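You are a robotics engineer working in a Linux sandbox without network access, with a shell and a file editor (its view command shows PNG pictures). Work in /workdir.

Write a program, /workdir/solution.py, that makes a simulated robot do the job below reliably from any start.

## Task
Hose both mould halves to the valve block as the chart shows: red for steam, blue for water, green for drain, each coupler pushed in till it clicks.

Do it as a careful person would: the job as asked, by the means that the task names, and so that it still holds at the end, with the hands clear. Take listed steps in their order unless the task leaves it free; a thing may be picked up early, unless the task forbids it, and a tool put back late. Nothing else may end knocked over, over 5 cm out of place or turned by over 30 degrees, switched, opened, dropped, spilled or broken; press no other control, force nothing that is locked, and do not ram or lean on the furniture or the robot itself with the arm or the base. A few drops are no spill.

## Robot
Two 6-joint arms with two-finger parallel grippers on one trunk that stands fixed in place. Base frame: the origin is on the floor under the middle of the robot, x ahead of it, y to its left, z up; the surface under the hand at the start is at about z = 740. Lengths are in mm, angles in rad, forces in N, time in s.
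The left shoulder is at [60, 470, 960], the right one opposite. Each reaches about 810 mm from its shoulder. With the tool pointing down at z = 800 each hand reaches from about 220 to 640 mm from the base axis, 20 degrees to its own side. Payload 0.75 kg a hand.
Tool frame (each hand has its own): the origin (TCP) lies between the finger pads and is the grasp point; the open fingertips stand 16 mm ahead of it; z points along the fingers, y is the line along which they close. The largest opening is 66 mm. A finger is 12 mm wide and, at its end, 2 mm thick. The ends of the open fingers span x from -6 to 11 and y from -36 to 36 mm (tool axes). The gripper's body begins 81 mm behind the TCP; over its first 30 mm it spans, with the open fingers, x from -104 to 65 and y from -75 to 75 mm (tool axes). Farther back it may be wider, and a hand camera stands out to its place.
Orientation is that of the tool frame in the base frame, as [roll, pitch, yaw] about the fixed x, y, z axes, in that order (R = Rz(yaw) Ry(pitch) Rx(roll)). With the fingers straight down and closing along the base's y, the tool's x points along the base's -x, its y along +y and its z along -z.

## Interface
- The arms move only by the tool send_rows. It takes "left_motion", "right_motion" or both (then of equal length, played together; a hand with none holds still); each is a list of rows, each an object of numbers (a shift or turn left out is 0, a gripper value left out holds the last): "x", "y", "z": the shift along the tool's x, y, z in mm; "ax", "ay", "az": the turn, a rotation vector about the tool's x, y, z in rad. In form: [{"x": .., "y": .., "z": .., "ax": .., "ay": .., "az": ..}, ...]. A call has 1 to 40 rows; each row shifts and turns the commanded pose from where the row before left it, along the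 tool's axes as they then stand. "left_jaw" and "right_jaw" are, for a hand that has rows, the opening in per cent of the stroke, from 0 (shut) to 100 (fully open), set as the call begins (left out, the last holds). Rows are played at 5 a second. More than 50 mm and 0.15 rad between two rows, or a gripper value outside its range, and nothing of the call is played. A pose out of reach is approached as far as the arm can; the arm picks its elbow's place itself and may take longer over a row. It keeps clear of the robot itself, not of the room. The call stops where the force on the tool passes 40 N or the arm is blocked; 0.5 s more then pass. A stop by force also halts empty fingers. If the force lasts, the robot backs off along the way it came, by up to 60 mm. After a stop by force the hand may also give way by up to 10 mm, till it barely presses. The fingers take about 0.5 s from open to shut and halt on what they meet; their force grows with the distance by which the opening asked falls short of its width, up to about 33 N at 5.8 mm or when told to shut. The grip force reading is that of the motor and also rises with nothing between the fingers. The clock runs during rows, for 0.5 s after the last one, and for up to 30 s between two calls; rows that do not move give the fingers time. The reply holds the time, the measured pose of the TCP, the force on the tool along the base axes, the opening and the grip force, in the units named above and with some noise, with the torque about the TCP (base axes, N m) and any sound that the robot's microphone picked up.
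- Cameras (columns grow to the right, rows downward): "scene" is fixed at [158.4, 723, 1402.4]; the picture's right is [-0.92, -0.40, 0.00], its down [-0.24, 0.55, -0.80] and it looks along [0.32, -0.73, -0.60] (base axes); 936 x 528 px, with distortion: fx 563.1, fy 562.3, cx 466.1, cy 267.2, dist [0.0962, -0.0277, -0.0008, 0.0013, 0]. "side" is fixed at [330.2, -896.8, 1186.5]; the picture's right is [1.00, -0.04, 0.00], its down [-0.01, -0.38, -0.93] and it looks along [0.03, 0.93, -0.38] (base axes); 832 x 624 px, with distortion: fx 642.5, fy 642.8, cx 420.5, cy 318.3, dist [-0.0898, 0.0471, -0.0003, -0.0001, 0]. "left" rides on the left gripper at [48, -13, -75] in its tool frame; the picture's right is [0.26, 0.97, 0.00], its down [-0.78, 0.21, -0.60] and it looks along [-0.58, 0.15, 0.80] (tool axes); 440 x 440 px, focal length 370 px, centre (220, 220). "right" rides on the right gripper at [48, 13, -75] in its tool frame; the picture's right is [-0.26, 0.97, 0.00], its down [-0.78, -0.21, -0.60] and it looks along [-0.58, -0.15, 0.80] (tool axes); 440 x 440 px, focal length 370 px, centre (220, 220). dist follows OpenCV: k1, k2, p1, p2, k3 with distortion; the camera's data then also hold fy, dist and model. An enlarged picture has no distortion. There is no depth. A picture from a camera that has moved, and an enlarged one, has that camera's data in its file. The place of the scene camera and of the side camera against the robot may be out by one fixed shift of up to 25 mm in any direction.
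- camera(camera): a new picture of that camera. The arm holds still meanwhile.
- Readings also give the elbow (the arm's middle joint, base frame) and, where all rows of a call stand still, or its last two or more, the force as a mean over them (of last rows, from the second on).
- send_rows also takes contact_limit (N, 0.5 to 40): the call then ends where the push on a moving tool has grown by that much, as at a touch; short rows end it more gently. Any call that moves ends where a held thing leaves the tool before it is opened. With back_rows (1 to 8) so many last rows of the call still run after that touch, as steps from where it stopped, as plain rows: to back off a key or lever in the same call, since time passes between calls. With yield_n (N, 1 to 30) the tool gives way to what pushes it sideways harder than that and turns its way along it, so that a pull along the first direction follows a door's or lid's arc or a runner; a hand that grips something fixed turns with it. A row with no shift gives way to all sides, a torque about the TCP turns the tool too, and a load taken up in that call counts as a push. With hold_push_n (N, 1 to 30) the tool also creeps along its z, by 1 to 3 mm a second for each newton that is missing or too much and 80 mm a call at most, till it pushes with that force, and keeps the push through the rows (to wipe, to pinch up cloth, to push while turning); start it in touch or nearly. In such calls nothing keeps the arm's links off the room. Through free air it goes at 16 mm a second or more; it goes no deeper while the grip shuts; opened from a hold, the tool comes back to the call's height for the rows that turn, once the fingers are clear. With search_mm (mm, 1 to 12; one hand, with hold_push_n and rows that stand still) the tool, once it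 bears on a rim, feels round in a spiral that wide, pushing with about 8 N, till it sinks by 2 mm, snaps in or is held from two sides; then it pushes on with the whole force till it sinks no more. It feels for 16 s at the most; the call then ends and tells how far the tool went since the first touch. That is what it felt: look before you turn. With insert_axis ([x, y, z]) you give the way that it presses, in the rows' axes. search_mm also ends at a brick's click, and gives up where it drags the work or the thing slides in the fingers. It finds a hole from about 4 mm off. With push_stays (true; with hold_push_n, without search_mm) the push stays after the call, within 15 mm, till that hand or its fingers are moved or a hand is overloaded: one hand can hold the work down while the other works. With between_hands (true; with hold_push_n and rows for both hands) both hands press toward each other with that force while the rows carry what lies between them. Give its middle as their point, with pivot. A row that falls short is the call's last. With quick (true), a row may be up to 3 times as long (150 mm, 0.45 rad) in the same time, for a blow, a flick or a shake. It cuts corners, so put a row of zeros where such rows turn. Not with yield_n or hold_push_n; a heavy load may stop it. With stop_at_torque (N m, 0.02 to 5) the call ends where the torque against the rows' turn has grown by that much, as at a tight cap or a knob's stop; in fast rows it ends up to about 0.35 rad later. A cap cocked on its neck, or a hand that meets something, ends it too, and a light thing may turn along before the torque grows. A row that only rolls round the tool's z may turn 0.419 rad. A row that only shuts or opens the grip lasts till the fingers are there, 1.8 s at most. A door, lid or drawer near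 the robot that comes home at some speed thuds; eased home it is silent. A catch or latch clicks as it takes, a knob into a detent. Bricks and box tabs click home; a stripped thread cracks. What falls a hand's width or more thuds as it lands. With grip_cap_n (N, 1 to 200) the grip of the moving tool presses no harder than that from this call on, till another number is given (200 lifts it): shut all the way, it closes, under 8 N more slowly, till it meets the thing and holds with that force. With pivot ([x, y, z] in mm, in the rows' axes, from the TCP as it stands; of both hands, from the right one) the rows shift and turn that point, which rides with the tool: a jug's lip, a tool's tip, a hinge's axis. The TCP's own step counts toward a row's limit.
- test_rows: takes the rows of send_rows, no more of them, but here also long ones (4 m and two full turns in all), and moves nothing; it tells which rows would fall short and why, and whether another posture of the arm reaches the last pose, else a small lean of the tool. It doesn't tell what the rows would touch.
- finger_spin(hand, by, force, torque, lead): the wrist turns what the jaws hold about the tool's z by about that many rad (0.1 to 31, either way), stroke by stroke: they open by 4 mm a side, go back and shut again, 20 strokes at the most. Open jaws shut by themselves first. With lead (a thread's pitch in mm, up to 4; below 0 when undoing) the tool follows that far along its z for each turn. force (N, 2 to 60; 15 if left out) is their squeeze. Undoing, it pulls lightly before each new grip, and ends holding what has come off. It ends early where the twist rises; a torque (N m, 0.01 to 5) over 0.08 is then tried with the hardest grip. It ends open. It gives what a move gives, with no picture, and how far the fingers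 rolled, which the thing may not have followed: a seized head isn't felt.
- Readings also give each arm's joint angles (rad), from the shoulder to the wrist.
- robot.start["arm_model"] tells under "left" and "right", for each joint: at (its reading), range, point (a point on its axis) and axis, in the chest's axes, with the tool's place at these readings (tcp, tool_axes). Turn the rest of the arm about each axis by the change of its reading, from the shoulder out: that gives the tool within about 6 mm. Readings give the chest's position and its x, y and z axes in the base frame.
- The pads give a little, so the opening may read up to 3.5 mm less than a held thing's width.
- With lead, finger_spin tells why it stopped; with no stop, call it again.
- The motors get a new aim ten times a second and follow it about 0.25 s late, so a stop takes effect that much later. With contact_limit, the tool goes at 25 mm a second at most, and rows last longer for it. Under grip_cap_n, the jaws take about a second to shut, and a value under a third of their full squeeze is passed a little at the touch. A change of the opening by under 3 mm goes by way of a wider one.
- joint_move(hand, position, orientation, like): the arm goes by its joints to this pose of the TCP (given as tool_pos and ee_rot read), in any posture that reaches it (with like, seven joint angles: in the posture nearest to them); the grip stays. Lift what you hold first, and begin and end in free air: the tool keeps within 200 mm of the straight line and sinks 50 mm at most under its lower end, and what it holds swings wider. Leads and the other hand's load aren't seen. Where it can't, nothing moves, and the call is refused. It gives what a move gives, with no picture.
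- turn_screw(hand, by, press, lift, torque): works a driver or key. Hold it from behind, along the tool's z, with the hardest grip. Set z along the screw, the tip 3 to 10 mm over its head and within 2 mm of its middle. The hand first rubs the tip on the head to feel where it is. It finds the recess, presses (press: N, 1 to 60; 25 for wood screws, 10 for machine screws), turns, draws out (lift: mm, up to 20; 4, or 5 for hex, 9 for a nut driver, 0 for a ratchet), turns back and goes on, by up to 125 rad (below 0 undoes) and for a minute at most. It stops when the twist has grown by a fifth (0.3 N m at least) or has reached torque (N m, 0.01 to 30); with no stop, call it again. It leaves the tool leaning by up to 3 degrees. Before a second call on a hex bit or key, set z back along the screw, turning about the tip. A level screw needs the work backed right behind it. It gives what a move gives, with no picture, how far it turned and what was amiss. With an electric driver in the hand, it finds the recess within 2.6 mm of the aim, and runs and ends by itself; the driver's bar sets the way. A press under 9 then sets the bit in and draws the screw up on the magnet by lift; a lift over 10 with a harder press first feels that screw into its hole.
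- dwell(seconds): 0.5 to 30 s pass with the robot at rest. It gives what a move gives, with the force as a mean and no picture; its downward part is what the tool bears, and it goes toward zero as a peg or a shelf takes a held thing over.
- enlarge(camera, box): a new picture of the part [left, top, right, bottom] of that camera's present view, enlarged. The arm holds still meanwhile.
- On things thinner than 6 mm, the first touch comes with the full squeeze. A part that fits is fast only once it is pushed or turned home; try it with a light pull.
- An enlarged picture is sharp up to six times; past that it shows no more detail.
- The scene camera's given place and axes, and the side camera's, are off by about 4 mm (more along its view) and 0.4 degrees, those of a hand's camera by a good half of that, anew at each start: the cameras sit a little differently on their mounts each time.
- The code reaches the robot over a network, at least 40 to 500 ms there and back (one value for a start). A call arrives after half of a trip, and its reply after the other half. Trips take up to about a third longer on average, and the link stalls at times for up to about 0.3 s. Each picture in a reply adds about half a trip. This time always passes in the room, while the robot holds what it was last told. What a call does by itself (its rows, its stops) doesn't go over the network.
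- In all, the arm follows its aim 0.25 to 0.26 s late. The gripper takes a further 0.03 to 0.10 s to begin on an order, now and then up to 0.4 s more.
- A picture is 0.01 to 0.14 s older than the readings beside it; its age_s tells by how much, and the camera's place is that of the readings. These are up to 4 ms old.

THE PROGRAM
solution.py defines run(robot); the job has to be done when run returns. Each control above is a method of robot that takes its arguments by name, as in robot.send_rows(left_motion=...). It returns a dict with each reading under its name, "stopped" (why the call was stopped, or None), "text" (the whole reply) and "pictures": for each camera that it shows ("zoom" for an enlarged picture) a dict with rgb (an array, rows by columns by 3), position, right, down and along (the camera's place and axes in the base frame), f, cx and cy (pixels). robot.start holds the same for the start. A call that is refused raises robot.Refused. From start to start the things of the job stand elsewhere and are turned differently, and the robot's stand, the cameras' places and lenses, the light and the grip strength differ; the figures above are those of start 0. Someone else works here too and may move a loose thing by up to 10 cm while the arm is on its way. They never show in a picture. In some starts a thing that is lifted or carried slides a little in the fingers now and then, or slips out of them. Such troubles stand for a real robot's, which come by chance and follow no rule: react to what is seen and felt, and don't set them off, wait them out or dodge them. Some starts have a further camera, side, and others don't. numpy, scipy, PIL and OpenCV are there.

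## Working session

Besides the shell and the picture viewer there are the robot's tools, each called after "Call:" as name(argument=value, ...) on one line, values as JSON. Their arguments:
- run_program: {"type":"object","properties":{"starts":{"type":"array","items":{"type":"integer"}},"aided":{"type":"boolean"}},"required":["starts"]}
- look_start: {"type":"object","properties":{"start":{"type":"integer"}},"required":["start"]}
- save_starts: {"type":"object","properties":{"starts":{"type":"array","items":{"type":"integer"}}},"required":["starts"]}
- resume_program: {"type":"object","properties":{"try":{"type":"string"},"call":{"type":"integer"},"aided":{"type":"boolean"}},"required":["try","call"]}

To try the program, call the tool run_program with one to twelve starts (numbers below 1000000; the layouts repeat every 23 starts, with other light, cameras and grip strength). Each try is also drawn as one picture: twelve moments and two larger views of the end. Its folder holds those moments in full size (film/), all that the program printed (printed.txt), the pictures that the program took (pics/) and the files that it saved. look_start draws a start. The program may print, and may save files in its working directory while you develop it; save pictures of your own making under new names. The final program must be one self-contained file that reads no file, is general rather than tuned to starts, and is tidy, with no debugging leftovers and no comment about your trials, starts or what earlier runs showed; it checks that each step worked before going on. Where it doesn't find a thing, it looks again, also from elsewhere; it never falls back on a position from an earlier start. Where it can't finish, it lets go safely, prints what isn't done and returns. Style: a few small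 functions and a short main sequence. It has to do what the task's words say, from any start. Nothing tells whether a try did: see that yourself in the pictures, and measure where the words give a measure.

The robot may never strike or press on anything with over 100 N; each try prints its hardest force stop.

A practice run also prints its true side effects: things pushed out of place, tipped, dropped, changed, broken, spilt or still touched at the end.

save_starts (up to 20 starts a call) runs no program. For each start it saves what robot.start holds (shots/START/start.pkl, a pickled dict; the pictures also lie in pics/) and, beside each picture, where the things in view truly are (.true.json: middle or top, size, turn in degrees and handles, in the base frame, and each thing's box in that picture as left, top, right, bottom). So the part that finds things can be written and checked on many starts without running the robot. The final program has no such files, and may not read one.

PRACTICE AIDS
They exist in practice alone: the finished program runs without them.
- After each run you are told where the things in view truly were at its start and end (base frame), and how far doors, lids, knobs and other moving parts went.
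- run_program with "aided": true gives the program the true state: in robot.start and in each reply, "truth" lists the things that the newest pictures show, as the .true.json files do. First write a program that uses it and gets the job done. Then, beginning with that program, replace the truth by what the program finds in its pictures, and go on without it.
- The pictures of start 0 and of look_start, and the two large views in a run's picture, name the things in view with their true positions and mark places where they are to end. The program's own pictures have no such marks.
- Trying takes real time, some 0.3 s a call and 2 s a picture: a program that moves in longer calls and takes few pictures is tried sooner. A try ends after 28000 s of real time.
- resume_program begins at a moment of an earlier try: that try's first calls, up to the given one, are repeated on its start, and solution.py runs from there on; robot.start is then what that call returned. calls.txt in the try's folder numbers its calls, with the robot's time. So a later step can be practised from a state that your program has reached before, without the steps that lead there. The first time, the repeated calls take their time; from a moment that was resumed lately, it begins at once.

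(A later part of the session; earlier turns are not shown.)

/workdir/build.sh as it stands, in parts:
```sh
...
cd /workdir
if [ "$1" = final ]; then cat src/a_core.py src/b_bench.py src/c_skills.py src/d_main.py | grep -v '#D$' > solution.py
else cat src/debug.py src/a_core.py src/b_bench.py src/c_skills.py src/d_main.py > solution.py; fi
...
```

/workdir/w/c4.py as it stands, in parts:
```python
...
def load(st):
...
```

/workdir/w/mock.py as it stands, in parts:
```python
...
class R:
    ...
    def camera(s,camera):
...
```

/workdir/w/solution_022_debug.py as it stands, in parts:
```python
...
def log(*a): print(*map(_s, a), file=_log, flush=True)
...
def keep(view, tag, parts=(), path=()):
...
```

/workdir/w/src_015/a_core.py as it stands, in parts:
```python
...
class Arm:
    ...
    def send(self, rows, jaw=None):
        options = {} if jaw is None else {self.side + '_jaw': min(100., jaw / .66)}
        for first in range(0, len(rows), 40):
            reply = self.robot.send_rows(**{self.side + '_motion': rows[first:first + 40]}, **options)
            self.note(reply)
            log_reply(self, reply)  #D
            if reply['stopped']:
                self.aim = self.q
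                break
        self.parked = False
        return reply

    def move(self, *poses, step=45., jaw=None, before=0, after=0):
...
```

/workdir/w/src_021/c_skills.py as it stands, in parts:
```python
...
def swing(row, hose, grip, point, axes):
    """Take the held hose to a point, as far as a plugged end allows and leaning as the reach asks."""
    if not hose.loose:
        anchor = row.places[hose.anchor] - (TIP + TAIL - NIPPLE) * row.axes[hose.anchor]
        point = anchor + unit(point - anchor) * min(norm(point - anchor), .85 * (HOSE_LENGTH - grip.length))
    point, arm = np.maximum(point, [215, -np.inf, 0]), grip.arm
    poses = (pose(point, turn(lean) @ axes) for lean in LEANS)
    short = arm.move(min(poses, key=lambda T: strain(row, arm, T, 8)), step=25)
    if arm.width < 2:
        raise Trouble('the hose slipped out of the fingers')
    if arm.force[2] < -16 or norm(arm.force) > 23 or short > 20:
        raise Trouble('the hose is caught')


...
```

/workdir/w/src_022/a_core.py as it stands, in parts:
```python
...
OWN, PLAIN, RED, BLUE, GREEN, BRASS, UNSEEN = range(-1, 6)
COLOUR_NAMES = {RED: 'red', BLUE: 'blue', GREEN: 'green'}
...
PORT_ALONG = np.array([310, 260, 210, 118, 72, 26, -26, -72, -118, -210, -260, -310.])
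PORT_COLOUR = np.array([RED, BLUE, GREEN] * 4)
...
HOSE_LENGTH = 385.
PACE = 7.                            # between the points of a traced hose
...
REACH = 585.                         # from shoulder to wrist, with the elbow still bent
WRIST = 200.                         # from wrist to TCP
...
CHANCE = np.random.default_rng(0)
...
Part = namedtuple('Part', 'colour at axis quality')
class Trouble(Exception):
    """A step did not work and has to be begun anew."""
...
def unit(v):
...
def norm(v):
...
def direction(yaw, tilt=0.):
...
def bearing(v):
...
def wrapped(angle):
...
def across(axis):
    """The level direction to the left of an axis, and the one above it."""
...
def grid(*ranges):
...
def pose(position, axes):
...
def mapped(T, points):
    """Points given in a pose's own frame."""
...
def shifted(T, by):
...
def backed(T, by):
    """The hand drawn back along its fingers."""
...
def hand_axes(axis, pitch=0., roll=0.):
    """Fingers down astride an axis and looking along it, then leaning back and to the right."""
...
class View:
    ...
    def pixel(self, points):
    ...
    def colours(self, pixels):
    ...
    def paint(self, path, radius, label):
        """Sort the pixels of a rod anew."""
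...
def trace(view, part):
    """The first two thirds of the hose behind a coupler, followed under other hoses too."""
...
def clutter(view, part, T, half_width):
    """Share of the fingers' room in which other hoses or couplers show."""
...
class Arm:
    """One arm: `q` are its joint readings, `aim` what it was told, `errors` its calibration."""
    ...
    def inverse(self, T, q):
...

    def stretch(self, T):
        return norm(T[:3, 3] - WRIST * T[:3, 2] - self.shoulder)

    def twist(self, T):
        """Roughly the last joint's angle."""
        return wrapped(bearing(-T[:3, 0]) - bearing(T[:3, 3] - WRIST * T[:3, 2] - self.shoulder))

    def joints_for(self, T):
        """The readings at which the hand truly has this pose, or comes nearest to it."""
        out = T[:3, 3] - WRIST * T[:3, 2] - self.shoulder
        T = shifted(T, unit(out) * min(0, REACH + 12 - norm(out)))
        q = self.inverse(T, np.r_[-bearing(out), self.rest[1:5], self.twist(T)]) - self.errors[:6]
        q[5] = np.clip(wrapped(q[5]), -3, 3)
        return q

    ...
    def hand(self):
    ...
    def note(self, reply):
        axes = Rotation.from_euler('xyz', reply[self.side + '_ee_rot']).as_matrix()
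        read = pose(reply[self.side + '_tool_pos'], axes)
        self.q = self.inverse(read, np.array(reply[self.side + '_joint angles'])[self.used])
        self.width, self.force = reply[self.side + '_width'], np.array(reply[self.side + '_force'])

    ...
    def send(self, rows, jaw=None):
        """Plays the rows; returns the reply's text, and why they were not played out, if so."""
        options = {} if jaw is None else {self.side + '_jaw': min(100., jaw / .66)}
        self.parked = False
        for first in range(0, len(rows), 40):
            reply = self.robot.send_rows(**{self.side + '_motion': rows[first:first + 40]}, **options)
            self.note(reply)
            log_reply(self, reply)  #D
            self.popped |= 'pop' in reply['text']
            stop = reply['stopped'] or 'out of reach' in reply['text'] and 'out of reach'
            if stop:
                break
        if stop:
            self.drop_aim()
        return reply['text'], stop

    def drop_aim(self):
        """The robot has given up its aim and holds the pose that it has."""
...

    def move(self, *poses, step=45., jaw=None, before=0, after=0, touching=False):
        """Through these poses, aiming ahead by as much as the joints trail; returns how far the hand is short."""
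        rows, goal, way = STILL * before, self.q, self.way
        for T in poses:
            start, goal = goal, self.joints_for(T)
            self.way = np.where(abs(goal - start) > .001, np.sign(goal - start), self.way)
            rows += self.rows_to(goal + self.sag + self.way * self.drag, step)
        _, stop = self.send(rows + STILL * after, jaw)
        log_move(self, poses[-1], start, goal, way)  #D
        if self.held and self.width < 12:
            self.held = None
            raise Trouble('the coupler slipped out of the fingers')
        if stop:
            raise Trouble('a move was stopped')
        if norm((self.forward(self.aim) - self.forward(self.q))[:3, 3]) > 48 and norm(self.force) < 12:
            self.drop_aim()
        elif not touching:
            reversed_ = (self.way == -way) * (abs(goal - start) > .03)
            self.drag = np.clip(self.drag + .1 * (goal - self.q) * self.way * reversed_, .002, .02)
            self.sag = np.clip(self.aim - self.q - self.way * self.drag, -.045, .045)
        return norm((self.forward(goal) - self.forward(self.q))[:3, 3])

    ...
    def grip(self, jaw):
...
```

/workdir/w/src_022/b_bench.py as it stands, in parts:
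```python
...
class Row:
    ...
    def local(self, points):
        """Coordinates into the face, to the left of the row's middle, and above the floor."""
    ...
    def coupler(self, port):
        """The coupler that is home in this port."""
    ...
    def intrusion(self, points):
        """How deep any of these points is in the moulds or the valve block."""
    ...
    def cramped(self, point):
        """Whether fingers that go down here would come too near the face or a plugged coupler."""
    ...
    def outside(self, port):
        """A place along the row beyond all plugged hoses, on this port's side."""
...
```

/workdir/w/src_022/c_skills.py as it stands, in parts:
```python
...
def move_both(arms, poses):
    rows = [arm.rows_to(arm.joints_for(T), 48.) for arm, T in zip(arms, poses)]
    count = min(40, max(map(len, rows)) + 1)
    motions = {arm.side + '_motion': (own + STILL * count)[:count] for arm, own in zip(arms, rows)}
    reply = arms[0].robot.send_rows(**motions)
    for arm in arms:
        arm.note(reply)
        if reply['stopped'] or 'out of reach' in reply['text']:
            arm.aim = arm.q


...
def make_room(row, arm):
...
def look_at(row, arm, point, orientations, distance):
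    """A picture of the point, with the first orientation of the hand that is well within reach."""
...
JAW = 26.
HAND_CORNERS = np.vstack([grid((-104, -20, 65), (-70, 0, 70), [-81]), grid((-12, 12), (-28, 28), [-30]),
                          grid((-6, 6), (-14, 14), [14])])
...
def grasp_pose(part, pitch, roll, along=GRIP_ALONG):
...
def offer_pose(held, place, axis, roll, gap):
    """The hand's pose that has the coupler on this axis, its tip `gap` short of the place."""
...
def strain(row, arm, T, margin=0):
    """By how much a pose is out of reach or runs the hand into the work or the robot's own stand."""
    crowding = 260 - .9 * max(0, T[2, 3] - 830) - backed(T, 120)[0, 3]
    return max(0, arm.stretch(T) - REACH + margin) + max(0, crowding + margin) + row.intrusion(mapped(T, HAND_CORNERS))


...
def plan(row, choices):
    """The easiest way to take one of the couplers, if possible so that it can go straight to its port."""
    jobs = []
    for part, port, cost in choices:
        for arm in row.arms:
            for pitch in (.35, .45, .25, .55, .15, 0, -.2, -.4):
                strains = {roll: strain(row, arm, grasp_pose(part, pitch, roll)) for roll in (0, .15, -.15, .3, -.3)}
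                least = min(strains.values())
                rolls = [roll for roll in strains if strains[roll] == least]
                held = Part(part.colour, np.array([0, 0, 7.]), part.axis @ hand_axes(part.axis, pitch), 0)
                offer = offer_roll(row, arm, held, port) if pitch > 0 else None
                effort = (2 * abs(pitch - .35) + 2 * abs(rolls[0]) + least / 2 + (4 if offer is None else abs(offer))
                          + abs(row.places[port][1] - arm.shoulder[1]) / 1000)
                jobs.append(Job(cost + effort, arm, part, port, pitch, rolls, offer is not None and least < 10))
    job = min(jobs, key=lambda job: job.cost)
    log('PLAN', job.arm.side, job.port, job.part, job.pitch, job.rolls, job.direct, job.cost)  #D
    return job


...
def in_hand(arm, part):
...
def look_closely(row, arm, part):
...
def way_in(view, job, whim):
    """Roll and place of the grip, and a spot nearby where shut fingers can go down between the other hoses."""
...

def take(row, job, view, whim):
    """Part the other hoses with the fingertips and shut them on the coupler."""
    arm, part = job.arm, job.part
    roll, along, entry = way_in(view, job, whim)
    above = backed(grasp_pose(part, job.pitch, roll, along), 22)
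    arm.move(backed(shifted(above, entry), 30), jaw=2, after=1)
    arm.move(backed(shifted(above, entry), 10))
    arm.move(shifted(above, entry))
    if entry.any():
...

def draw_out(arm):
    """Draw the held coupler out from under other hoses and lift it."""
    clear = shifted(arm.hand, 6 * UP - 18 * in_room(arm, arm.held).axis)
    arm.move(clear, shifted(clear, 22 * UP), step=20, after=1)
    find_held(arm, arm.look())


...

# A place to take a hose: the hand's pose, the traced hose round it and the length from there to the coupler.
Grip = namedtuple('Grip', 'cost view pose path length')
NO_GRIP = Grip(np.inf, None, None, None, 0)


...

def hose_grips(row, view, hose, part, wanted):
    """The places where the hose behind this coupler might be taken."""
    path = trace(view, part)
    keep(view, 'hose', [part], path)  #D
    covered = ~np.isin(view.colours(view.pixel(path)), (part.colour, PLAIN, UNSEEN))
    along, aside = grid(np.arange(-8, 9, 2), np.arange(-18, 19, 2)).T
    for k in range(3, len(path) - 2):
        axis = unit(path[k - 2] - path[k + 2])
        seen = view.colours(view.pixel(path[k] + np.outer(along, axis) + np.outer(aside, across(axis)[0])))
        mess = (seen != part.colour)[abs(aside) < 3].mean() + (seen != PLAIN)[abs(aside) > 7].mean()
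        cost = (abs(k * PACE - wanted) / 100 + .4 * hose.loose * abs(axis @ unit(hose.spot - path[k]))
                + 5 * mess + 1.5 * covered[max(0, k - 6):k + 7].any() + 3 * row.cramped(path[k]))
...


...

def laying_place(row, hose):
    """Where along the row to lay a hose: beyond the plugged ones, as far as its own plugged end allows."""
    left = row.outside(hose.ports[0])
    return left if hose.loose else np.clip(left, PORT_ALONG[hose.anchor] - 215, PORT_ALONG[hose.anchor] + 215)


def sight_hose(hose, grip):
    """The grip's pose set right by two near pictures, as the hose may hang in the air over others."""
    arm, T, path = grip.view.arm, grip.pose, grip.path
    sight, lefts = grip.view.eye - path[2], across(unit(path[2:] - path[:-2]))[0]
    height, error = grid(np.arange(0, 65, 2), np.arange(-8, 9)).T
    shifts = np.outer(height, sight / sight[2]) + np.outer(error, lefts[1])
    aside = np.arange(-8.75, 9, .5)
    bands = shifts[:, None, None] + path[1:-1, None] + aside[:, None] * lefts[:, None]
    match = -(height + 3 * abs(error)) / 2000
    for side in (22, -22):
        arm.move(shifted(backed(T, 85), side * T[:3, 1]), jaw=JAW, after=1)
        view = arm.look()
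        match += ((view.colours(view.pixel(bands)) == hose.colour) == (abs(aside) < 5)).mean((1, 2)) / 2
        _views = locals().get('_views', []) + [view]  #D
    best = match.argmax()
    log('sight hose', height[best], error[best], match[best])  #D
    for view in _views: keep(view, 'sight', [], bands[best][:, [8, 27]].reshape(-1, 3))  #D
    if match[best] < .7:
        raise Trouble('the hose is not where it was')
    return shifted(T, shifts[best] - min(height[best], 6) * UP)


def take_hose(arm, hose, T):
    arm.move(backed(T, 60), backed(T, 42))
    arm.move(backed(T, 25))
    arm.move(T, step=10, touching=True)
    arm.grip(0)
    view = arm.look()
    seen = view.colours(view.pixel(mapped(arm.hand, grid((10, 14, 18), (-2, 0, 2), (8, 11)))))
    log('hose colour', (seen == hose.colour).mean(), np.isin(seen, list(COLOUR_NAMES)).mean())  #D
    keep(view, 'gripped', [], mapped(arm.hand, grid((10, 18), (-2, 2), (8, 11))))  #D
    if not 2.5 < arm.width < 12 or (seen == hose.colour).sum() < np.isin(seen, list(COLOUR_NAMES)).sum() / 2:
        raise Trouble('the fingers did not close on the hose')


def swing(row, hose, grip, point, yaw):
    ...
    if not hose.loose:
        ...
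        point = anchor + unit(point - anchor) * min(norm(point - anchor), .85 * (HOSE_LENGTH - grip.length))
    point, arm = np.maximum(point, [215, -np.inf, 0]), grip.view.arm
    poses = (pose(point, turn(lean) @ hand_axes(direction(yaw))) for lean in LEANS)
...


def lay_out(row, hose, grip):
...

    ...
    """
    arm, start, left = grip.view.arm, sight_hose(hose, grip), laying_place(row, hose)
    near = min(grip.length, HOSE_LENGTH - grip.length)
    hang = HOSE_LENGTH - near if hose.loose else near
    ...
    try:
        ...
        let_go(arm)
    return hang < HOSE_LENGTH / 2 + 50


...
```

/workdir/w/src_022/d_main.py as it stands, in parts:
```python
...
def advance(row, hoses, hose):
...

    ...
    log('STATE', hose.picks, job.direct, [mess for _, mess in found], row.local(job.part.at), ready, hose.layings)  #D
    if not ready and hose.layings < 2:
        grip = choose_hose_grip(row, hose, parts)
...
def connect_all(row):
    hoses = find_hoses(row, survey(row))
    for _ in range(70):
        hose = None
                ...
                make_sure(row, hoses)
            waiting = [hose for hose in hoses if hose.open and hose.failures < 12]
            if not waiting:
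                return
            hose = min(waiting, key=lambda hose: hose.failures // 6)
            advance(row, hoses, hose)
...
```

```bash
cd /workdir && d=runs/022_start175; e=runs/022_start167; python3 w/sheet.py w/s.jpg 5 380 $d/k06[2-6]* $d/k06[89]* $d/k07[0-2]* $e/k01[5-9]* $e/k02[0-4]*; n=$(grep -n "PIC 20 " $e/log.txt | cut -d: -f1); sed -n "$((n)),$((n+34))p" $e/log.txt | grep -v "   off" | cut -c1-260; n=$(grep -n "PIC 35 " $e/log.txt | cut -d: -f1); sed -n "$((n)),$((n+60))p" $e/log.txt | grep -vE "   off|^   tip|^PUSH" | cut -c1-220 | head -24
```

```text
PIC 20 gripped
r t 110.90 at [214.6 -66.7 776.3] lag [ -5 -12   1  -1  16   1] F [ 4.1  9.  -4. ] w 7.20
r t 112.50 at [216.2 -68.1 876.8] lag [  6  -4 -10  -1  18   0] F [ 5.2  8.2 -3. ] w 6.00
r t 114.50 at [213.2 -65.1 972.8] lag [  2   2 -38  -1  40  -3] F [ 0.6 -0.9  2.7] w 0.00 stopped in row 5 (right hand): the held thing left the tool; the commanded pose is now the measured one
RESYNC
r t 116.00 at [ 212.2  -66.6 1019.8] lag [  5 -22 -18  -7   4   5] F [ 0.8  0.7 -3.6] w 30.00
FAILED [7, 10] a move was stopped
r t 117.70 at [ 222.3 -123.6  952. ] lag [ -2 -18   7  -3  -6   2] F [ 2.8  8.2 -0.9] w 66.00
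PIC 21 over
r t 119.90 at [187.  -41.1 946.3] lag [  9   4 -17  -2  -2  12] F [-2.8 -9.3 -1.9] w 66.00
PIC 22 over
r t 123.00 at [ 224.4 -203.1  949. ] lag [  1 -16   4 -11  -4   4] F [2.7 7.7 0.3] w 66.00
PIC 23 over
PLAN right 10 <B [277.5 -93.4 749.5] [0.85, -0.53, 0.0] q0.58> 0.15 [0, -0.15, -0.30] True 0.16
STATE 0 True [0.06, 0.06] [-241.94 -175.21  749.5 ] False 1
r t 126.30 at [161.   -1.7 996.9] lag [  5   5 -27  -6   9  -9] F [ -0.3 -13.8  -3.7] w 66.00
PIC 24 hose
PIC 25 hose
HOSE GRIP right inf [0. 0. 0.] [0. 0. 1.] 0.00
r t 132.40 at [271.5 -87.9 827.6] lag [ -2   4   2 -11  -4   7] F [-0.5  1.4  2.8] w 66.00
close <B [277.5 -93.4 749.5] [0.85, -0.53, 0.0] q0.58> <B [ 273.4 -100.9  762.2] [0.8, -0.02, -0.6] q0.59>
PIC 26 close
PLAN right 10 <B [ 273.4 -100.9  762.2] [0.8, -0.02, -0.6] q0.59> 0.35 [0, 0.15, -0.15, 0.30, -0.30] True 0.29
r t 134.70 at [ 299.9 -101.3  833.9] lag [  0   2 -16  -3   1   0] F [-6.1 -7.   2. ] w 66.00
close <B [ 273.4 -100.9  762.2] [0.8, -0.02, -0.6] q0.59> <B [ 273.  -101.5  762.2] [0.8, -0.03, -0.59] q0.77>
PIC 35 held
   grip 1.04 13.35
port [-0.25 -0.85 -0.41] 0.57
r t 187.10 at [472.2   2.4 788.1] lag [  1 -34  -4   5  -7   3] F [11.8 10.8 -4.3] w 16.80
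r t 187.90 at [473.9   9.2 796.4] lag [ -4   4 -32  -4   8  11] F [-10.4  -9.6   2. ] w 16.80
r t 188.70 at [481.5   5.1 792.3] lag [ -1  -1 -21  -9  -5  10] F [-10.8 -11.1   1.6] w 16.80
r t 189.60 at [482.4   5.1 790.1] lag [  8 -32  -1   2  -8   5] F [12.   9.9 -3.9] w 16.80
r t 190.30 at [483.1   6.9 794.7] lag [  8 -31 -15   3  -6   2] F [ 0.1 -0.4 -4.3] w 16.80
r t 192.10 at [487.4   7.9 792. ] lag [ -3  -7 -12  -8  -6   8] F [-11.1 -10.5   1.7] w 16.80
r t 193.20 at [494.1   5.4 791. ] lag [-71 -10 -29 -26  -9   8] F [-19.1  -8.3  -0.4] w 16.80
r t 194.80 at [498.2   5.4 790.6] lag [-100  -17  -28  -48  -18   20] F [-27.2  -7.4  -0.6] w 16.80
r t 196.20 at [498.    5.7 791.9] lag [-110   16 -115 -134   40   84] F [-4.8 -3.7  1.7] w 16.80 stopped in row 4 (right hand): the arm was blocked (hand on something outside); the commanded pose is now the measured one
RESYNC
GAVE UP
RESYNC
r t 197.80 at [498.    5.4 792.1] lag [-119   12  -66  -60  -11   17] F [-9.9 -8.9  0. ] w 16.80 stopped in row 6 (right hand): the force on the tool passed its limit at 40 N (the readings are from after the stop); the c
RESYNC
r t 199.40 at [498.6   5.3 791.4] lag [-121   -2  -50  -42  -41  -11] F [-4.8 -4.1 -0.4] w 16.80 stopped in row 5 (right hand): the force on the tool passed its limit at 40 N (the readings are from after the stop); the c
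RESYNC
GAVE UP
RESYNC
r t 200.80 at [498.7   5.4 791.3] lag [-124   -7  -55  -33  -55  -27] F [-2.5 -2.7  0.8] w 16.80 stopped in row 4 (right hand): the force on the tool passed its limit at 40 N (the readings are from after the stop); the c
RESYNC
GAVE UP
```

View /workdir/w/s.jpg

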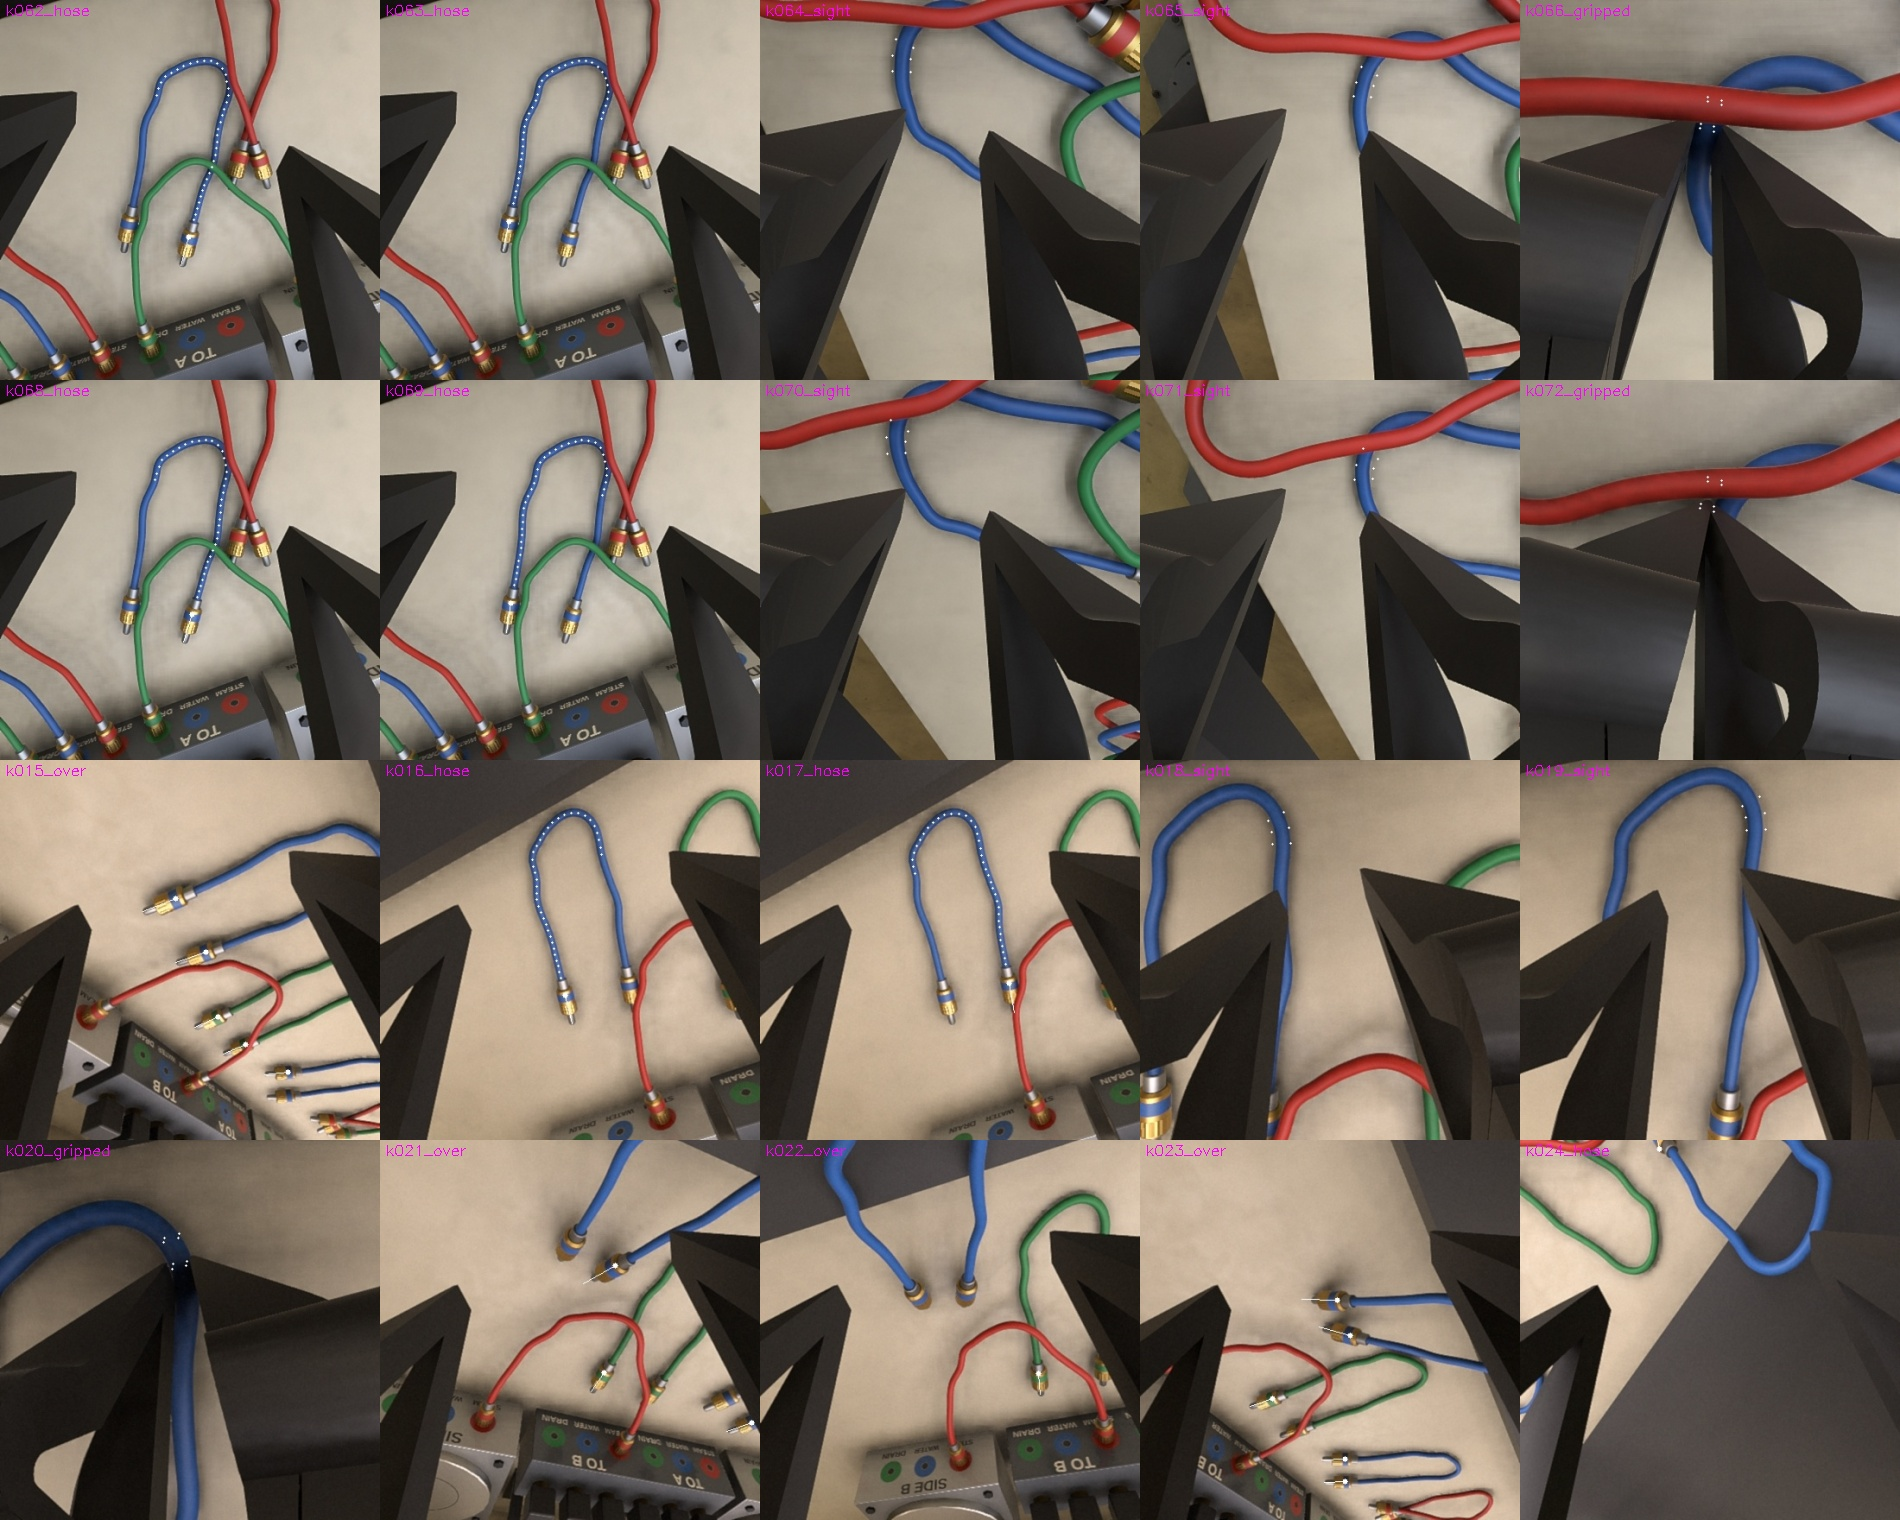

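```bash
cd /workdir && python3 - <<'EOF'
import re
def sub(f, old, new):
    s = open(f).read(); assert s.count(old) == 1, (f, old, s.count(old)); open(f, 'w').write(s.replace(old, new))
A, B, C, D = 'src/a_core.py', 'src/b_bench.py', 'src/c_skills.py', 'src/d_main.py'

# exact reset of the aim
sub(A, '''        axes = Rotation.from_euler('xyz', reply[self.side + '_ee_rot']).as_matrix()
        read = pose(reply[self.side + '_tool_pos'], axes)
        self.q = self.inverse(read, np.array(reply[self.side + '_joint angles'])[self.used])
''', '''        self.read = position, angles, joints = [reply[self.side + key] for key in ('_tool_pos', '_ee_rot', '_joint angles')]
        read = pose(position, Rotation.from_euler('xyz', angles).as_matrix())
        self.q = self.inverse(read, np.array(joints)[self.used])
''')
sub(A, '''        if stop:
            self.drop_aim()
        return reply['text'], stop
''', '''        if reply['stopped']:
            self.drop_aim()
        elif stop:
            self.reset_aim()
        return reply['text'], stop
''')
sub(A, '''    def move(self, *poses''', '''    def reset_aim(self):
        """The robot's aim is not known, so it is told outright to hold the pose that it has."""
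        position, angles, joints = self.read
        self.drop_aim()
        with suppress(self.robot.Refused):
            self.note(self.robot.joint_move(hand=self.side, position=position, orientation=angles, like=joints))
            log('RESET', (1e3 * (self.aim - self.q)).round())  #D

    def move(self, *poses''')
sub(A, '''        if norm((self.forward(self.aim) - self.forward(self.q))[:3, 3]) > 48 and norm(self.force) < 12:
            self.drop_aim()
        elif not touching:
''', '''        if norm((self.forward(self.aim) - self.forward(self.q))[:3, 3]) > 48 and norm(self.force) < 12:
            self.drop_aim()
        elif not touching and abs(self.aim - self.q)[[1, 2, 4]].max() > .085:
            self.reset_aim()
        elif not touching:
''')
sub(C, '''        if reply['stopped'] or 'out of reach' in reply['text']:
            arm.aim = arm.q
''', '''        if reply['stopped'] or 'out of reach' in reply['text']:
            arm.reset_aim()
''')

# wrist bend
sub(A, '''    def stretch(self, T):
        return norm(T[:3, 3] - WRIST * T[:3, 2] - self.shoulder)

    def twist(self, T):
        """Roughly the last joint's angle."""
        return wrapped(bearing(-T[:3, 0]) - bearing(T[:3, 3] - WRIST * T[:3, 2] - self.shoulder))
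''', '''    def to_wrist(self, T):
        return T[:3, 3] - WRIST * T[:3, 2] - self.shoulder

    def twist(self, T):
        """Roughly the last joint's angle."""
        return wrapped(bearing(-T[:3, 0]) - bearing(self.to_wrist(T)))

    def bend(self, T):
        """Roughly the angle between forearm and hand; near zero the wrist is hard to steer."""
        out = self.to_wrist(T)
        slope = np.arcsin(unit(out)[2]) - np.arccos(min(1, norm(out) / (REACH + 15))) - .03
        return np.arccos(direction(bearing(out), slope) @ T[:3, 2])
''')
sub(A, "        out = T[:3, 3] - WRIST * T[:3, 2] - self.shoulder\n        T = shifted", "        out = self.to_wrist(T)\n        T = shifted")
sub(C, '''    return max(0, arm.stretch(T) - REACH + margin) + max(0, crowding + margin) + row.intrusion(mapped(T, HAND_CORNERS))
''', '''    stretch = norm(arm.to_wrist(T)) - REACH
    return max(0, stretch + margin) + max(0, crowding + margin) + row.intrusion(mapped(T, HAND_CORNERS))
''')
sub(C, '''                effort = (2 * abs(pitch - .35) + 2 * abs(rolls[0]) + least / 2 + (4 if offer is None else abs(offer))
                          + abs(row.places[port][1] - arm.shoulder[1]) / 1000)
''', '''                bend = min(arm.bend(grasp_pose(part, pitch, 0)),
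                           arm.bend(offer_pose(held, row.places[port], row.axes[port], 0, 0)))
                effort = (2 * abs(pitch - .35) + 2 * abs(rolls[0]) + least / 2 + (4 if offer is None else abs(offer))
                          + 6 * max(0, .25 - bend) + abs(row.places[port][1] - arm.shoulder[1]) / 1000)
''')

# take: centre first, push the coupler off a neighbouring hose
s = open(C).read()
a, b = s.index('def take(row'), s.index('def draw_out')
s = s[:a] + '''def part_hoses(arm, above, entry):
    """Go down between the other hoses with shut fingers and push them off the coupler."""
    arm.move(backed(shifted(above, entry), 30), jaw=2, after=1)
    arm.move(backed(shifted(above, entry), 10))
    arm.move(shifted(above, entry))
    if entry.any():
        arm.move(above)
    arm.grip(JAW)


def lower(arm, T):
    """Lower the fingers astride a coupler, working them off other hoses; returns how far they stay short."""
    for jaw, by in ((JAW, 0), (21, 4), (JAW + 4, 8)):
        arm.move(backed(T, -by), step=8, jaw=jaw, after=1, touching=True)
        short = (T - arm.hand)[:3, 3] @ T[:3, 2]
        if short < 2.5 or arm.force[2] > 18:
            break
    if by and short < 1 or arm.force[2] > 18:
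        arm.move(backed(T, max(0, short - 1)), touching=True)
    return short


def take(row, job, view, whim):
    """Bring the fingers down on both sides of the coupler and shut them."""
    arm, part = job.arm, job.part
    roll, along, entry = way_in(view, job, whim)
    part_hoses(arm, backed(grasp_pose(part, job.pitch, roll, along), 22), entry)
    seen = look_closely(row, arm, part)[1]
    if seen and norm(seen.at - part.at) > 20:
        raise Trouble('the coupler was pushed aside')
    part = seen if seen and seen.quality > .3 else part
    T = grasp_pose(part, job.pitch, roll, along)
    if abs((T - arm.hand)[:3, 3] @ T[:3, 1]) > 4:
        arm.move(backed(T, 26))
    arm.move(backed(T, 13))
    short = lower(arm, T)
    if 5.5 < short < 14:               # a finger rests on another hose, so it pushes the coupler away from that
        aside = min(np.outer((13, -13), T[:3, 1]), key=lambda by: clutter(view, part, shifted(T, 1.3 * by), 7) + whim())
        log('ASIDE', aside, short)  #D
        arm.move(backed(T, short + 1), jaw=JAW, touching=True)
        T, part = shifted(T, aside), part._replace(at=part.at + aside)
        arm.move(backed(T, short + 1), step=8, touching=True)
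        short = lower(arm, T)
    if short > 6:
        raise Trouble('something is in the way of the fingers')
    arm.grip(0)
    if not 14.5 < arm.width < 20.5:
        raise Trouble('the fingers closed on %.0f mm, which is no coupler' % arm.width)
    held = in_hand(arm, part)
    log('held', held)  #D
    arm.held = held._replace(at=held.at * [1, 0, 1], axis=unit(held.axis * [1, 0, 1]))


''' + s[b:]
open(C, 'w').write(s)

# either arm may take a hose; the nearer one looks
sub(C, '''# A place to take a hose: the hand's pose, the traced hose round it and the length from there to the coupler.
Grip = namedtuple('Grip', 'cost view pose path length')
NO_GRIP = Grip(np.inf, None, None, None, 0)
''', '''# A way to take a hose: the hand's pose, the hose round it as traced from `eye`, and its length up to the coupler.
Grip = namedtuple('Grip', 'cost arm pose path eye length')
NO_GRIP = Grip(np.inf, None, None, None, None, 0)
''')
s = open(C).read()
a, b = s.index('def hose_grips('), s.index('def sight_hose')
s = s[:a] + '''def laying_place(row, hose):
    """Where along the row to lay a hose: beyond the plugged ones, as far as its own plugged end allows."""
    left = row.outside(hose.ports[0])
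    if hose.loose:
        return left
    whim = CHANCE.uniform(-1, 1) * min(70, 15 * hose.failures)
    return np.clip(left, PORT_ALONG[hose.anchor] - 215, PORT_ALONG[hose.anchor] + 215) + whim


def within_reach(row, arm, left):
    return np.clip(left, *row.local(arm.shoulder)[1] + np.array([-470, 470]))


def hose_grips(row, view, hose, part, wanted):
    """The ways in which the hose behind this coupler might be taken."""
    path, left = trace(view, part), laying_place(row, hose)
    keep(view, 'hose', [part], path)  #D
    detour = {arm: min(.7, abs(left - within_reach(row, arm, left)) / 100) for arm in row.arms}
    covered = ~np.isin(view.colours(view.pixel(path)), (part.colour, PLAIN, UNSEEN))
    along, aside = grid(np.arange(-8, 9, 2), np.arange(-18, 19, 2)).T
    for k in range(3, len(path) - 2):
        axis = unit(path[k - 2] - path[k + 2])
        seen = view.colours(view.pixel(path[k] + np.outer(along, axis) + np.outer(aside, across(axis)[0])))
        mess = (seen != part.colour)[abs(aside) < 3].mean() + (seen != PLAIN)[abs(aside) > 7].mean()
        cost = (abs(k * PACE - wanted) / 100 + .4 * hose.loose * abs(axis @ unit(hose.spot - path[k]))
                + 5 * mess + 1.5 * covered[max(0, k - 6):k + 7].any() + 3 * row.cramped(path[k]))
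        for way, pitch, roll in grid((1, -1)[:1 + hose.loose], (0, .25, -.25, .5, -.5), (0, .25, -.25)):
            T = backed(grasp_pose(Part(part.colour, path[k], way * axis, 0), pitch, roll, 0), 1)
            for arm in row.arms:
                twist = abs(arm.twist(T))
                effort = .5 * abs(pitch) + 1.5 * abs(roll) + .05 * twist + 3 * max(0, twist - 2.8) + detour[arm]
                yield Grip(cost + effort + strain(row, arm, T, 3) / 5, arm, T, path[k - 2:k + 3], view.eye, k * PACE)


def choose_hose_grip(row, hose, parts):
    """A loose hose is taken in the middle of its bend, a half plugged one behind its free coupler."""
    wanted = HOSE_LENGTH / 2 if hose.loose else 50 + CHANCE.uniform(0, min(100, 20 * hose.failures))
    axis = unit(sum(part.axis for part in parts) + .01 * row.axes[0])
    point = hose.spot - .65 * wanted * axis
    arm = row.arms[int(point[1] < 0)]
    forward = axis * np.sign(axis @ (point - arm.shoulder))
    view = look_at(row, arm, point, (hand_axes(forward, pitch) for pitch in np.arange(-.4, .6, .1)), 340)
    for port in row.plugged:           # no trace is to stray onto a plugged hose of the same colour
        if PORT_COLOUR[port] == hose.colour:
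            view.paint(trace(view, row.coupler(port))[:14 if port in hose.ports else 24], 7, BRASS)
    grips = [grip for part in parts for grip in hose_grips(row, view, hose, part, wanted)]
    _g = min(grips, key=lambda grip: grip.cost, default=Grip(np.inf, arm, np.eye(4), 0, 0, 0)); log('HOSE GRIP', _g.arm.side, _g.cost, _g.pose[:3, 3], _g.pose[:3, 2], float(_g.length))  #D
    return min(grips, key=lambda grip: grip.cost + CHANCE.uniform(0, .05 * hose.failures), default=NO_GRIP)


''' + s[b:]
open(C, 'w').write(s)
sub(C, '''    arm, T, path = grip.view.arm, grip.pose, grip.path
    sight, lefts = grip.view.eye - path[2], across''', '''    arm, T, path = grip.arm, grip.pose, grip.path
    sight, lefts = grip.eye - path[2], across''')
sub(C, "np.maximum(point, [215, -np.inf, 0]), grip.view.arm", "np.maximum(point, [215, -np.inf, 0]), grip.arm")
sub(C, '''    arm, start, left = grip.view.arm, sight_hose(hose, grip), laying_place(row, hose)
''', '''    make_room(row, grip.arm)
    arm, start, wanted = grip.arm, sight_hose(hose, grip), laying_place(row, hose)
    left = within_reach(row, arm, wanted)
''')
sub(C, "    return hang < HOSE_LENGTH / 2 + 50\n", "    return hang < HOSE_LENGTH / 2 + 50 and (abs(left - wanted) < 60 or not hose.loose)\n")
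sub(C, "grid((10, 14, 18), (-2, 0, 2), (8, 11)))))", "grid((-18, -14, -10, 10, 14, 18), (-2, 0, 2), (8, 11)))))")
sub(C, "mapped(arm.hand, grid((10, 18), (-2, 2), (8, 11))))", "mapped(arm.hand, grid((-18, -10, 10, 18), (-2, 2), (8, 11))))")
sub(C, "list(COLOUR_NAMES)).sum() / 2:", "list(COLOUR_NAMES)).sum() / 3:")
sub(D, "if not ready and hose.layings < 2:", "if not ready and hose.layings < 3:")
sub(D, "for _ in range(70):", "for _ in range(90):")
sub(D, "hose.failures < 12]", "hose.failures < 16]")
sub(D, "hose.failures // 6)", "hose.failures // 8)")
EOF
awk 'length>120 && !/#D$/ {print FILENAME": "FNR}' src/[a-d]_*.py; ./build.sh; cat w/mock.py | head -70
```

```text
src/a_core.py: 429
1462 solution.py
# crude stand-in for the robot, only to catch programming errors: python3 w/mock.py seed [chaos]
import sys, os, pickle, time, importlib.util, numpy as np, cv2
from scipy.spatial.transform import Rotation as Ro
os.chdir('/workdir/w/mock')
spec=importlib.util.spec_from_file_location('S','/workdir/solution.py'); S=importlib.util.module_from_spec(spec); spec.loader.exec_module(S)
seed=int(sys.argv[1]); chaos=float(sys.argv[2]) if len(sys.argv)>2 else 0; rng=np.random.default_rng(seed)
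COL={1:(200,40,40),2:(40,90,200),3:(40,140,70),4:(210,160,60),0:(150,150,150),9:(20,20,20)}
class R:
    class Refused(Exception): pass
    def __init__(s):
        s.start=pickle.load(open('/workdir/shots/0/start.pkl','rb'))
        s.A={k:S.Arm(s,k) for k in('left','right')}; s.q={k:a.q.copy() for k,a in s.A.items()}; s.aim=dict(s.q); s.w={k:66. for k in s.A}; s.held={k:None for k in s.A}
        s.lay=np.r_[rng.choice([519,570]),rng.uniform(-20,140),0,np.zeros(6)]; s.P,s.X=S.port_places(s.lay); s.t=0; s.C=[]; s.hose={}; s.F={}
        for c,y in((3,350),(1,210),(2,70),(3,-70),(2,-210),(1,-350)):
            yaw=rng.uniform(-.5,.5) if rng.random()>chaos else rng.uniform(-3,3); ax=S.direction(yaw); m=np.array([s.lay[0]-rng.uniform(70,120),s.lay[1]+y+rng.uniform(-20,20),749.5])
            for k in(1,-1): s.C.append(dict(c=c,at=m+k*36*S.across(ax)[0],ax=ax,port=None))
        s.start={**s.start,**s.read(''),'pictures':{k:s.camera(camera=k)['pictures'][k] for k in s.A}}
    def read(s,text,stopped=None):
        r=dict(text=text,stopped=stopped,t=round(s.t,1))
        for k,a in s.A.items():
            T=a.forward(s.q[k]); r[k+'_tool_pos']=T[:3,3].tolist(); r[k+'_ee_rot']=Ro.from_matrix(T[:3,:3]).as_euler('xyz').tolist(); r[k+'_joint angles']=np.insert(s.q[k],2,0).tolist(); r[k+'_width']=s.w[k]; r[k+'_force']=[s.F.get(k,0.),0,0]
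        return r
    def path(s,i):
        A,B=s.C[2*i],s.C[2*i+1]; a,b=A['at']-20*A['ax'],B['at']-20*B['ax']; t=np.linspace(0,1,60)[:,None]; best=None
        for L in range(40,300,10):
            P=(1-t)**3*a+3*t*(1-t)**2*(a-L*A['ax'])+3*t*t*(1-t)*(b-L*B['ax'])+t**3*b; e=abs(np.linalg.norm(np.diff(P,axis=0),axis=1).sum()-385)
            if best is None or e<best[0]: best=(e,P)
        P=best[1]; P[:,2]=745+(a[2]-745)*(1-t[:,0])**12+(b[2]-745)*t[:,0]**12; return P
    def camera(s,camera):
        if camera=='scene': return dict(pictures=dict(scene=dict(rgb=np.zeros((4,4,3),np.uint8))))
        T=s.A[camera].camera_pose(s.q[camera]); im=np.full((880,880,3),215,np.uint8); polys=[]
        an=np.linspace(0,2*np.pi,33)
        for p,c in zip(s.P,S.PORT_COLOUR):
            for r,cc,d in((15.5,c,0),(5,9,.1)): polys.append((1e4-d,p+r*np.c_[0*an,np.cos(an),np.sin(an)],cc))
        for i in range(6):
            P=s.path(i)
            for a,b in zip(P,P[1:]):
                w=5*S.unit(np.cross(b-a,a-T[:3,3])); e=.2*(b-a); polys.append((np.linalg.norm(a-T[:3,3])+5,np.array([a+w-e,b+w+e,b-w+e,a-w-e]),s.C[2*i]['c']))
        for C in s.C:
            l,u=S.across(C['ax']); ring=np.cos(an)[:,None]*l+np.sin(an)[:,None]*u
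            for a,b,r,cc in((-20,-8,6.5,0),(-8,-4.5,9.4,4),(-4.5,4.5,9.5,C['c']),(4.5,19,9.5,4),(19,35.5 if C['port'] is None else 20,3.5,0)):
                A_,B_=C['at']+a*C['ax']+r*ring,C['at']+b*C['ax']+r*ring; d=np.linalg.norm(C['at']-T[:3,3])+(a+b)/200*np.sign((C['at']-T[:3,3])@C['ax'])
                for i in range(32):
                    if (ring[i]+ring[i+1])@(T[:3,3]-A_[i])>0: polys.append((d,np.array([A_[i],A_[i+1],B_[i+1],B_[i]]),cc))
                if (T[:3,3]-A_[0])@C['ax']<0: polys.append((d,A_,cc))
        for _,P,cc in sorted(polys,key=lambda x:-x[0]):
            v=(P-T[:3,3])@T[:3,:3]
            if v[:,2].min()>20: cv2.fillConvexPoly(im,np.int32((v[:,:2]/v[:,2:]*740+439.5)*16),COL[cc],cv2.LINE_8,4)
        s.t+=.3
        return dict(pictures={camera:dict(rgb=cv2.resize(im,(440,440),interpolation=cv2.INTER_AREA),position=T[:3,3],right=T[:3,0],down=T[:3,1],along=T[:3,2],f=370,cx=220,cy=220)})
    def send_rows(s,**kw):
        text=''; stopped=None
        for k,a in s.A.items():
            rows=kw.get(k+'_motion')
            if not rows: continue
            assert len(rows)<=40; s.t+=.2*len(rows)+.6; T=a.forward(s.aim[k]); jaw=kw.get(k+'_jaw')
            if jaw is not None:
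                s.w[k]=jaw*.66; H=a.forward(s.q[k])
                if jaw>30:
                    s.held[k]=None; g=s.hose.pop(k,None)
                    if g is not None:
                        F=[C for C in s.C[2*g:2*g+2] if C['port'] is None]
                        for n,C in enumerate(F): C['at']=np.array([s.lay[0]-85,H[1,3]+(60*n-30)*(len(F)-1),749.5]); C['ax']=S.direction(rng.uniform(-.2,.2))
                if jaw==0:
                    for C in s.C:
                        if np.linalg.norm(C['at']+4*C['ax']-(H@[0,0,8,1])[:3])<9: s.held[k]=(C,(C['at']-H[:3,3])@H[:3,:3]*[1,0,1],C['ax']@H[:3,:3]); s.w[k]=17.5
                    for i in range(6):
                        if s.w[k]==0 and np.linalg.norm(s.path(i)-(H@[0,0,12,1])[:3],axis=1).min()<9: s.hose[k]=i; s.w[k]=7.
                for C in s.C:
                    if C['port'] is None and not any(h and h[0] is C for h in s.held.values()): C['at'][2]=749.5; C['ax']=S.unit(C['ax']*[1,1,0])
```

```bash
cd /workdir && python3 - <<'EOF'
f='src/a_core.py'; s=open(f).read()
old='''        self.read = position, angles, joints = [reply[self.side + key] for key in ('_tool_pos', '_ee_rot', '_joint angles')]
'''
new='''        self.read = [reply[self.side + key] for key in ('_tool_pos', '_ee_rot', '_joint angles')]
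        position, angles, joints = self.read
'''
assert old in s; open(f,'w').write(s.replace(old,new))
EOF
cat > src/x_exp.py <<'EOF'

import pickle
def shot(robot, arm, tag):
    p = robot.camera(camera='scene')['pictures']['scene']
    r = np.array([490., 20, 850]) - p['position']
    u = p['cx'] + p['f'] * (r @ p['right']) / (r @ p['along']); v = p['cy'] + p['f'] * (r @ p['down']) / (r @ p['along'])
    z = robot.enlarge(camera='scene', box=[int(u - 110), int(v - 110), int(u + 110), int(v + 110)])['pictures']['zoom']
    cv2.imwrite('x_%s.jpg' % tag, np.ascontiguousarray(z['rgb'][:, :, ::-1]))

def run(robot):
    s = pickle.load(open('/workdir/shots/0/start.pkl', 'rb'))
    class R: start = s
    arm = Arm(R, 'left'); arm.robot = robot; arm.note(robot.start); arm.reset_aim()
    here = arm.hand[:3, 3] * [1, 1, 0] + [-50, 0, 850]
    for k, (yaw, pitch, roll) in enumerate(((0, 0, 0), (0, .9, 0), (0, -.6, 0), (1.5, 0, 0), (-1.5, 0, 0))):
        T = pose(here, hand_axes(direction(yaw), pitch, roll))
        for n, P in enumerate((T, shifted(T, [-30, 0, 60]), shifted(T, [-60, 0, 110]))):
            try:
                short = arm.move(P, step=20, jaw=30, touching=True, after=1)
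                print(k, n, round(short), arm.force)
            except Trouble as t:
                print(k, n, t); break
            if n == 0: shot(robot, arm, '%d' % k)
            if short > 22 or arm.force[2] < -12: break
        shot(robot, arm, '%db' % k)
        with suppress(Trouble): arm.move(T, step=20, touching=True)
EOF
cat src/debug.py src/a_core.py src/x_exp.py > solution.py; python3 -m py_compile solution.py; python3 - <<'EOF'
import pickle,base64,zlib,numpy as np
s=pickle.load(open('/workdir/shots/0/start.pkl','rb'))
s['pictures']={k:{**v,'rgb':np.full((140,2,3),200,np.uint8)} for k,v in s['pictures'].items()}
t=open('/workdir/solution.py').read().replace("pickle.load(open('/workdir/shots/0/start.pkl', 'rb'))","pickle.loads(__import__('base64').b64decode(%r))"%base64.b64encode(pickle.dumps(s)))
open('/workdir/solution.py','w').write(t)
EOF
```

```text
(no output)
```

Call:
resume_program(try="022_start173", call=511)

```text
start 173: the program ran to its end; ended at 831 s after 40 calls; force stops 1, the hardest at 40 N; side effects: none; picture: runs/025_start173/film.png
truly, at the start (base frame, mm): green hose middle [387.0, 450.0, 745.0]; green coupler middle [469.0, 539.0, 749.0], turned -60.0 degrees; green coupler middle [505.0, 476.0, 749.0], turned -60.0 degrees; red hose middle [288.0, 322.0, 745.0]; red coupler middle [394.0, 378.0, 749.0], turned -80.0 degrees; red coupler middle [407.0, 307.0, 749.0], turned -80.0 degrees; blue hose middle [377.0, 130.0, 745.0]; blue coupler middle [415.0, 249.0, 749.0], turned -36.0 degrees; blue coupler middle [491.0, 182.0, 750.0], turned -48.0 degrees; green hose middle [436.0, 192.0, 764.0]; green coupler middle [519.0, 130.0, 750.0], turned 65.0 degrees; green coupler middle [506.0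, 102.0, 751.0], turned 23.0 degrees; blue hose middle [279.0, -67.0, 745.0]; blue coupler middle [391.0, -22.0, 749.0], turned -86.0 degrees; blue coupler middle [397.0, -94.0, 749.0], turned -85.0 degrees; red hose middle [305.0, -262.0, 745.0]
truly, at the end (base frame, mm): green hose middle [449.0, 248.0, 763.0]; green coupler middle [556.0, 340.0, 780.0], turned -89.0 degrees; green coupler middle [556.0, 157.0, 780.0], turned -92.0 degrees; red hose middle [449.0, 343.0, 771.0]; red coupler middle [556.0, 440.0, 780.0], turned -88.0 degrees; red coupler middle [556.0, 249.0, 780.0], turned -92.0 degrees; blue hose middle [449.0, 296.0, 767.0]; blue coupler middle [556.0, 389.0, 780.0], turned -88.0 degrees; blue coupler middle [556.0, 203.0, 780.0], turned -91.0 degrees; green hose middle [436.0, 18.0, 776.0]; green coupler middle [556.0, 12.0, 780.0], turned 91.0 degrees; green coupler middle [538.0, 9.0, 749.0], turned 79.0 degrees; blue hose middle [451.0, -25.0, 767.0]; blue coupler middle [556.0, 58.0, 780.0], turned -88.0 degrees; blue coupler middle [556.0, -129.0, 780.0], turned -92.0 degrees; red hose middle [451.0, -4.0, 764.0]
0 0 17 [-9.9 12.1 -1.1]
0 1 a move was stopped
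1 0 11 [  6.4 -11.9  -4.8]
1 1 10 [ 5.9 -9.8 -3.6]
1 2 10 [ 3.7 -6.7 -1.6]
2 0 4 [-3.4  1.9  1.2]
2 1 9 [ 13.3 -10.3  -1.2]
2 2 6 [ 8.9 -8.1 -1.1]
3 0 10 [ 15.6 -15.6  -1. ]
3 1 9 [ 7.6 -7.1 -1.4]
3 2 6 [  9.4 -10.3   0.9]
4 0 3 [-11.2   9.8  -0.4]
4 1 7 [ 14.2 -14.9  -0.1]
4 2 7 [ 13.3 -14.5   1.9]
```

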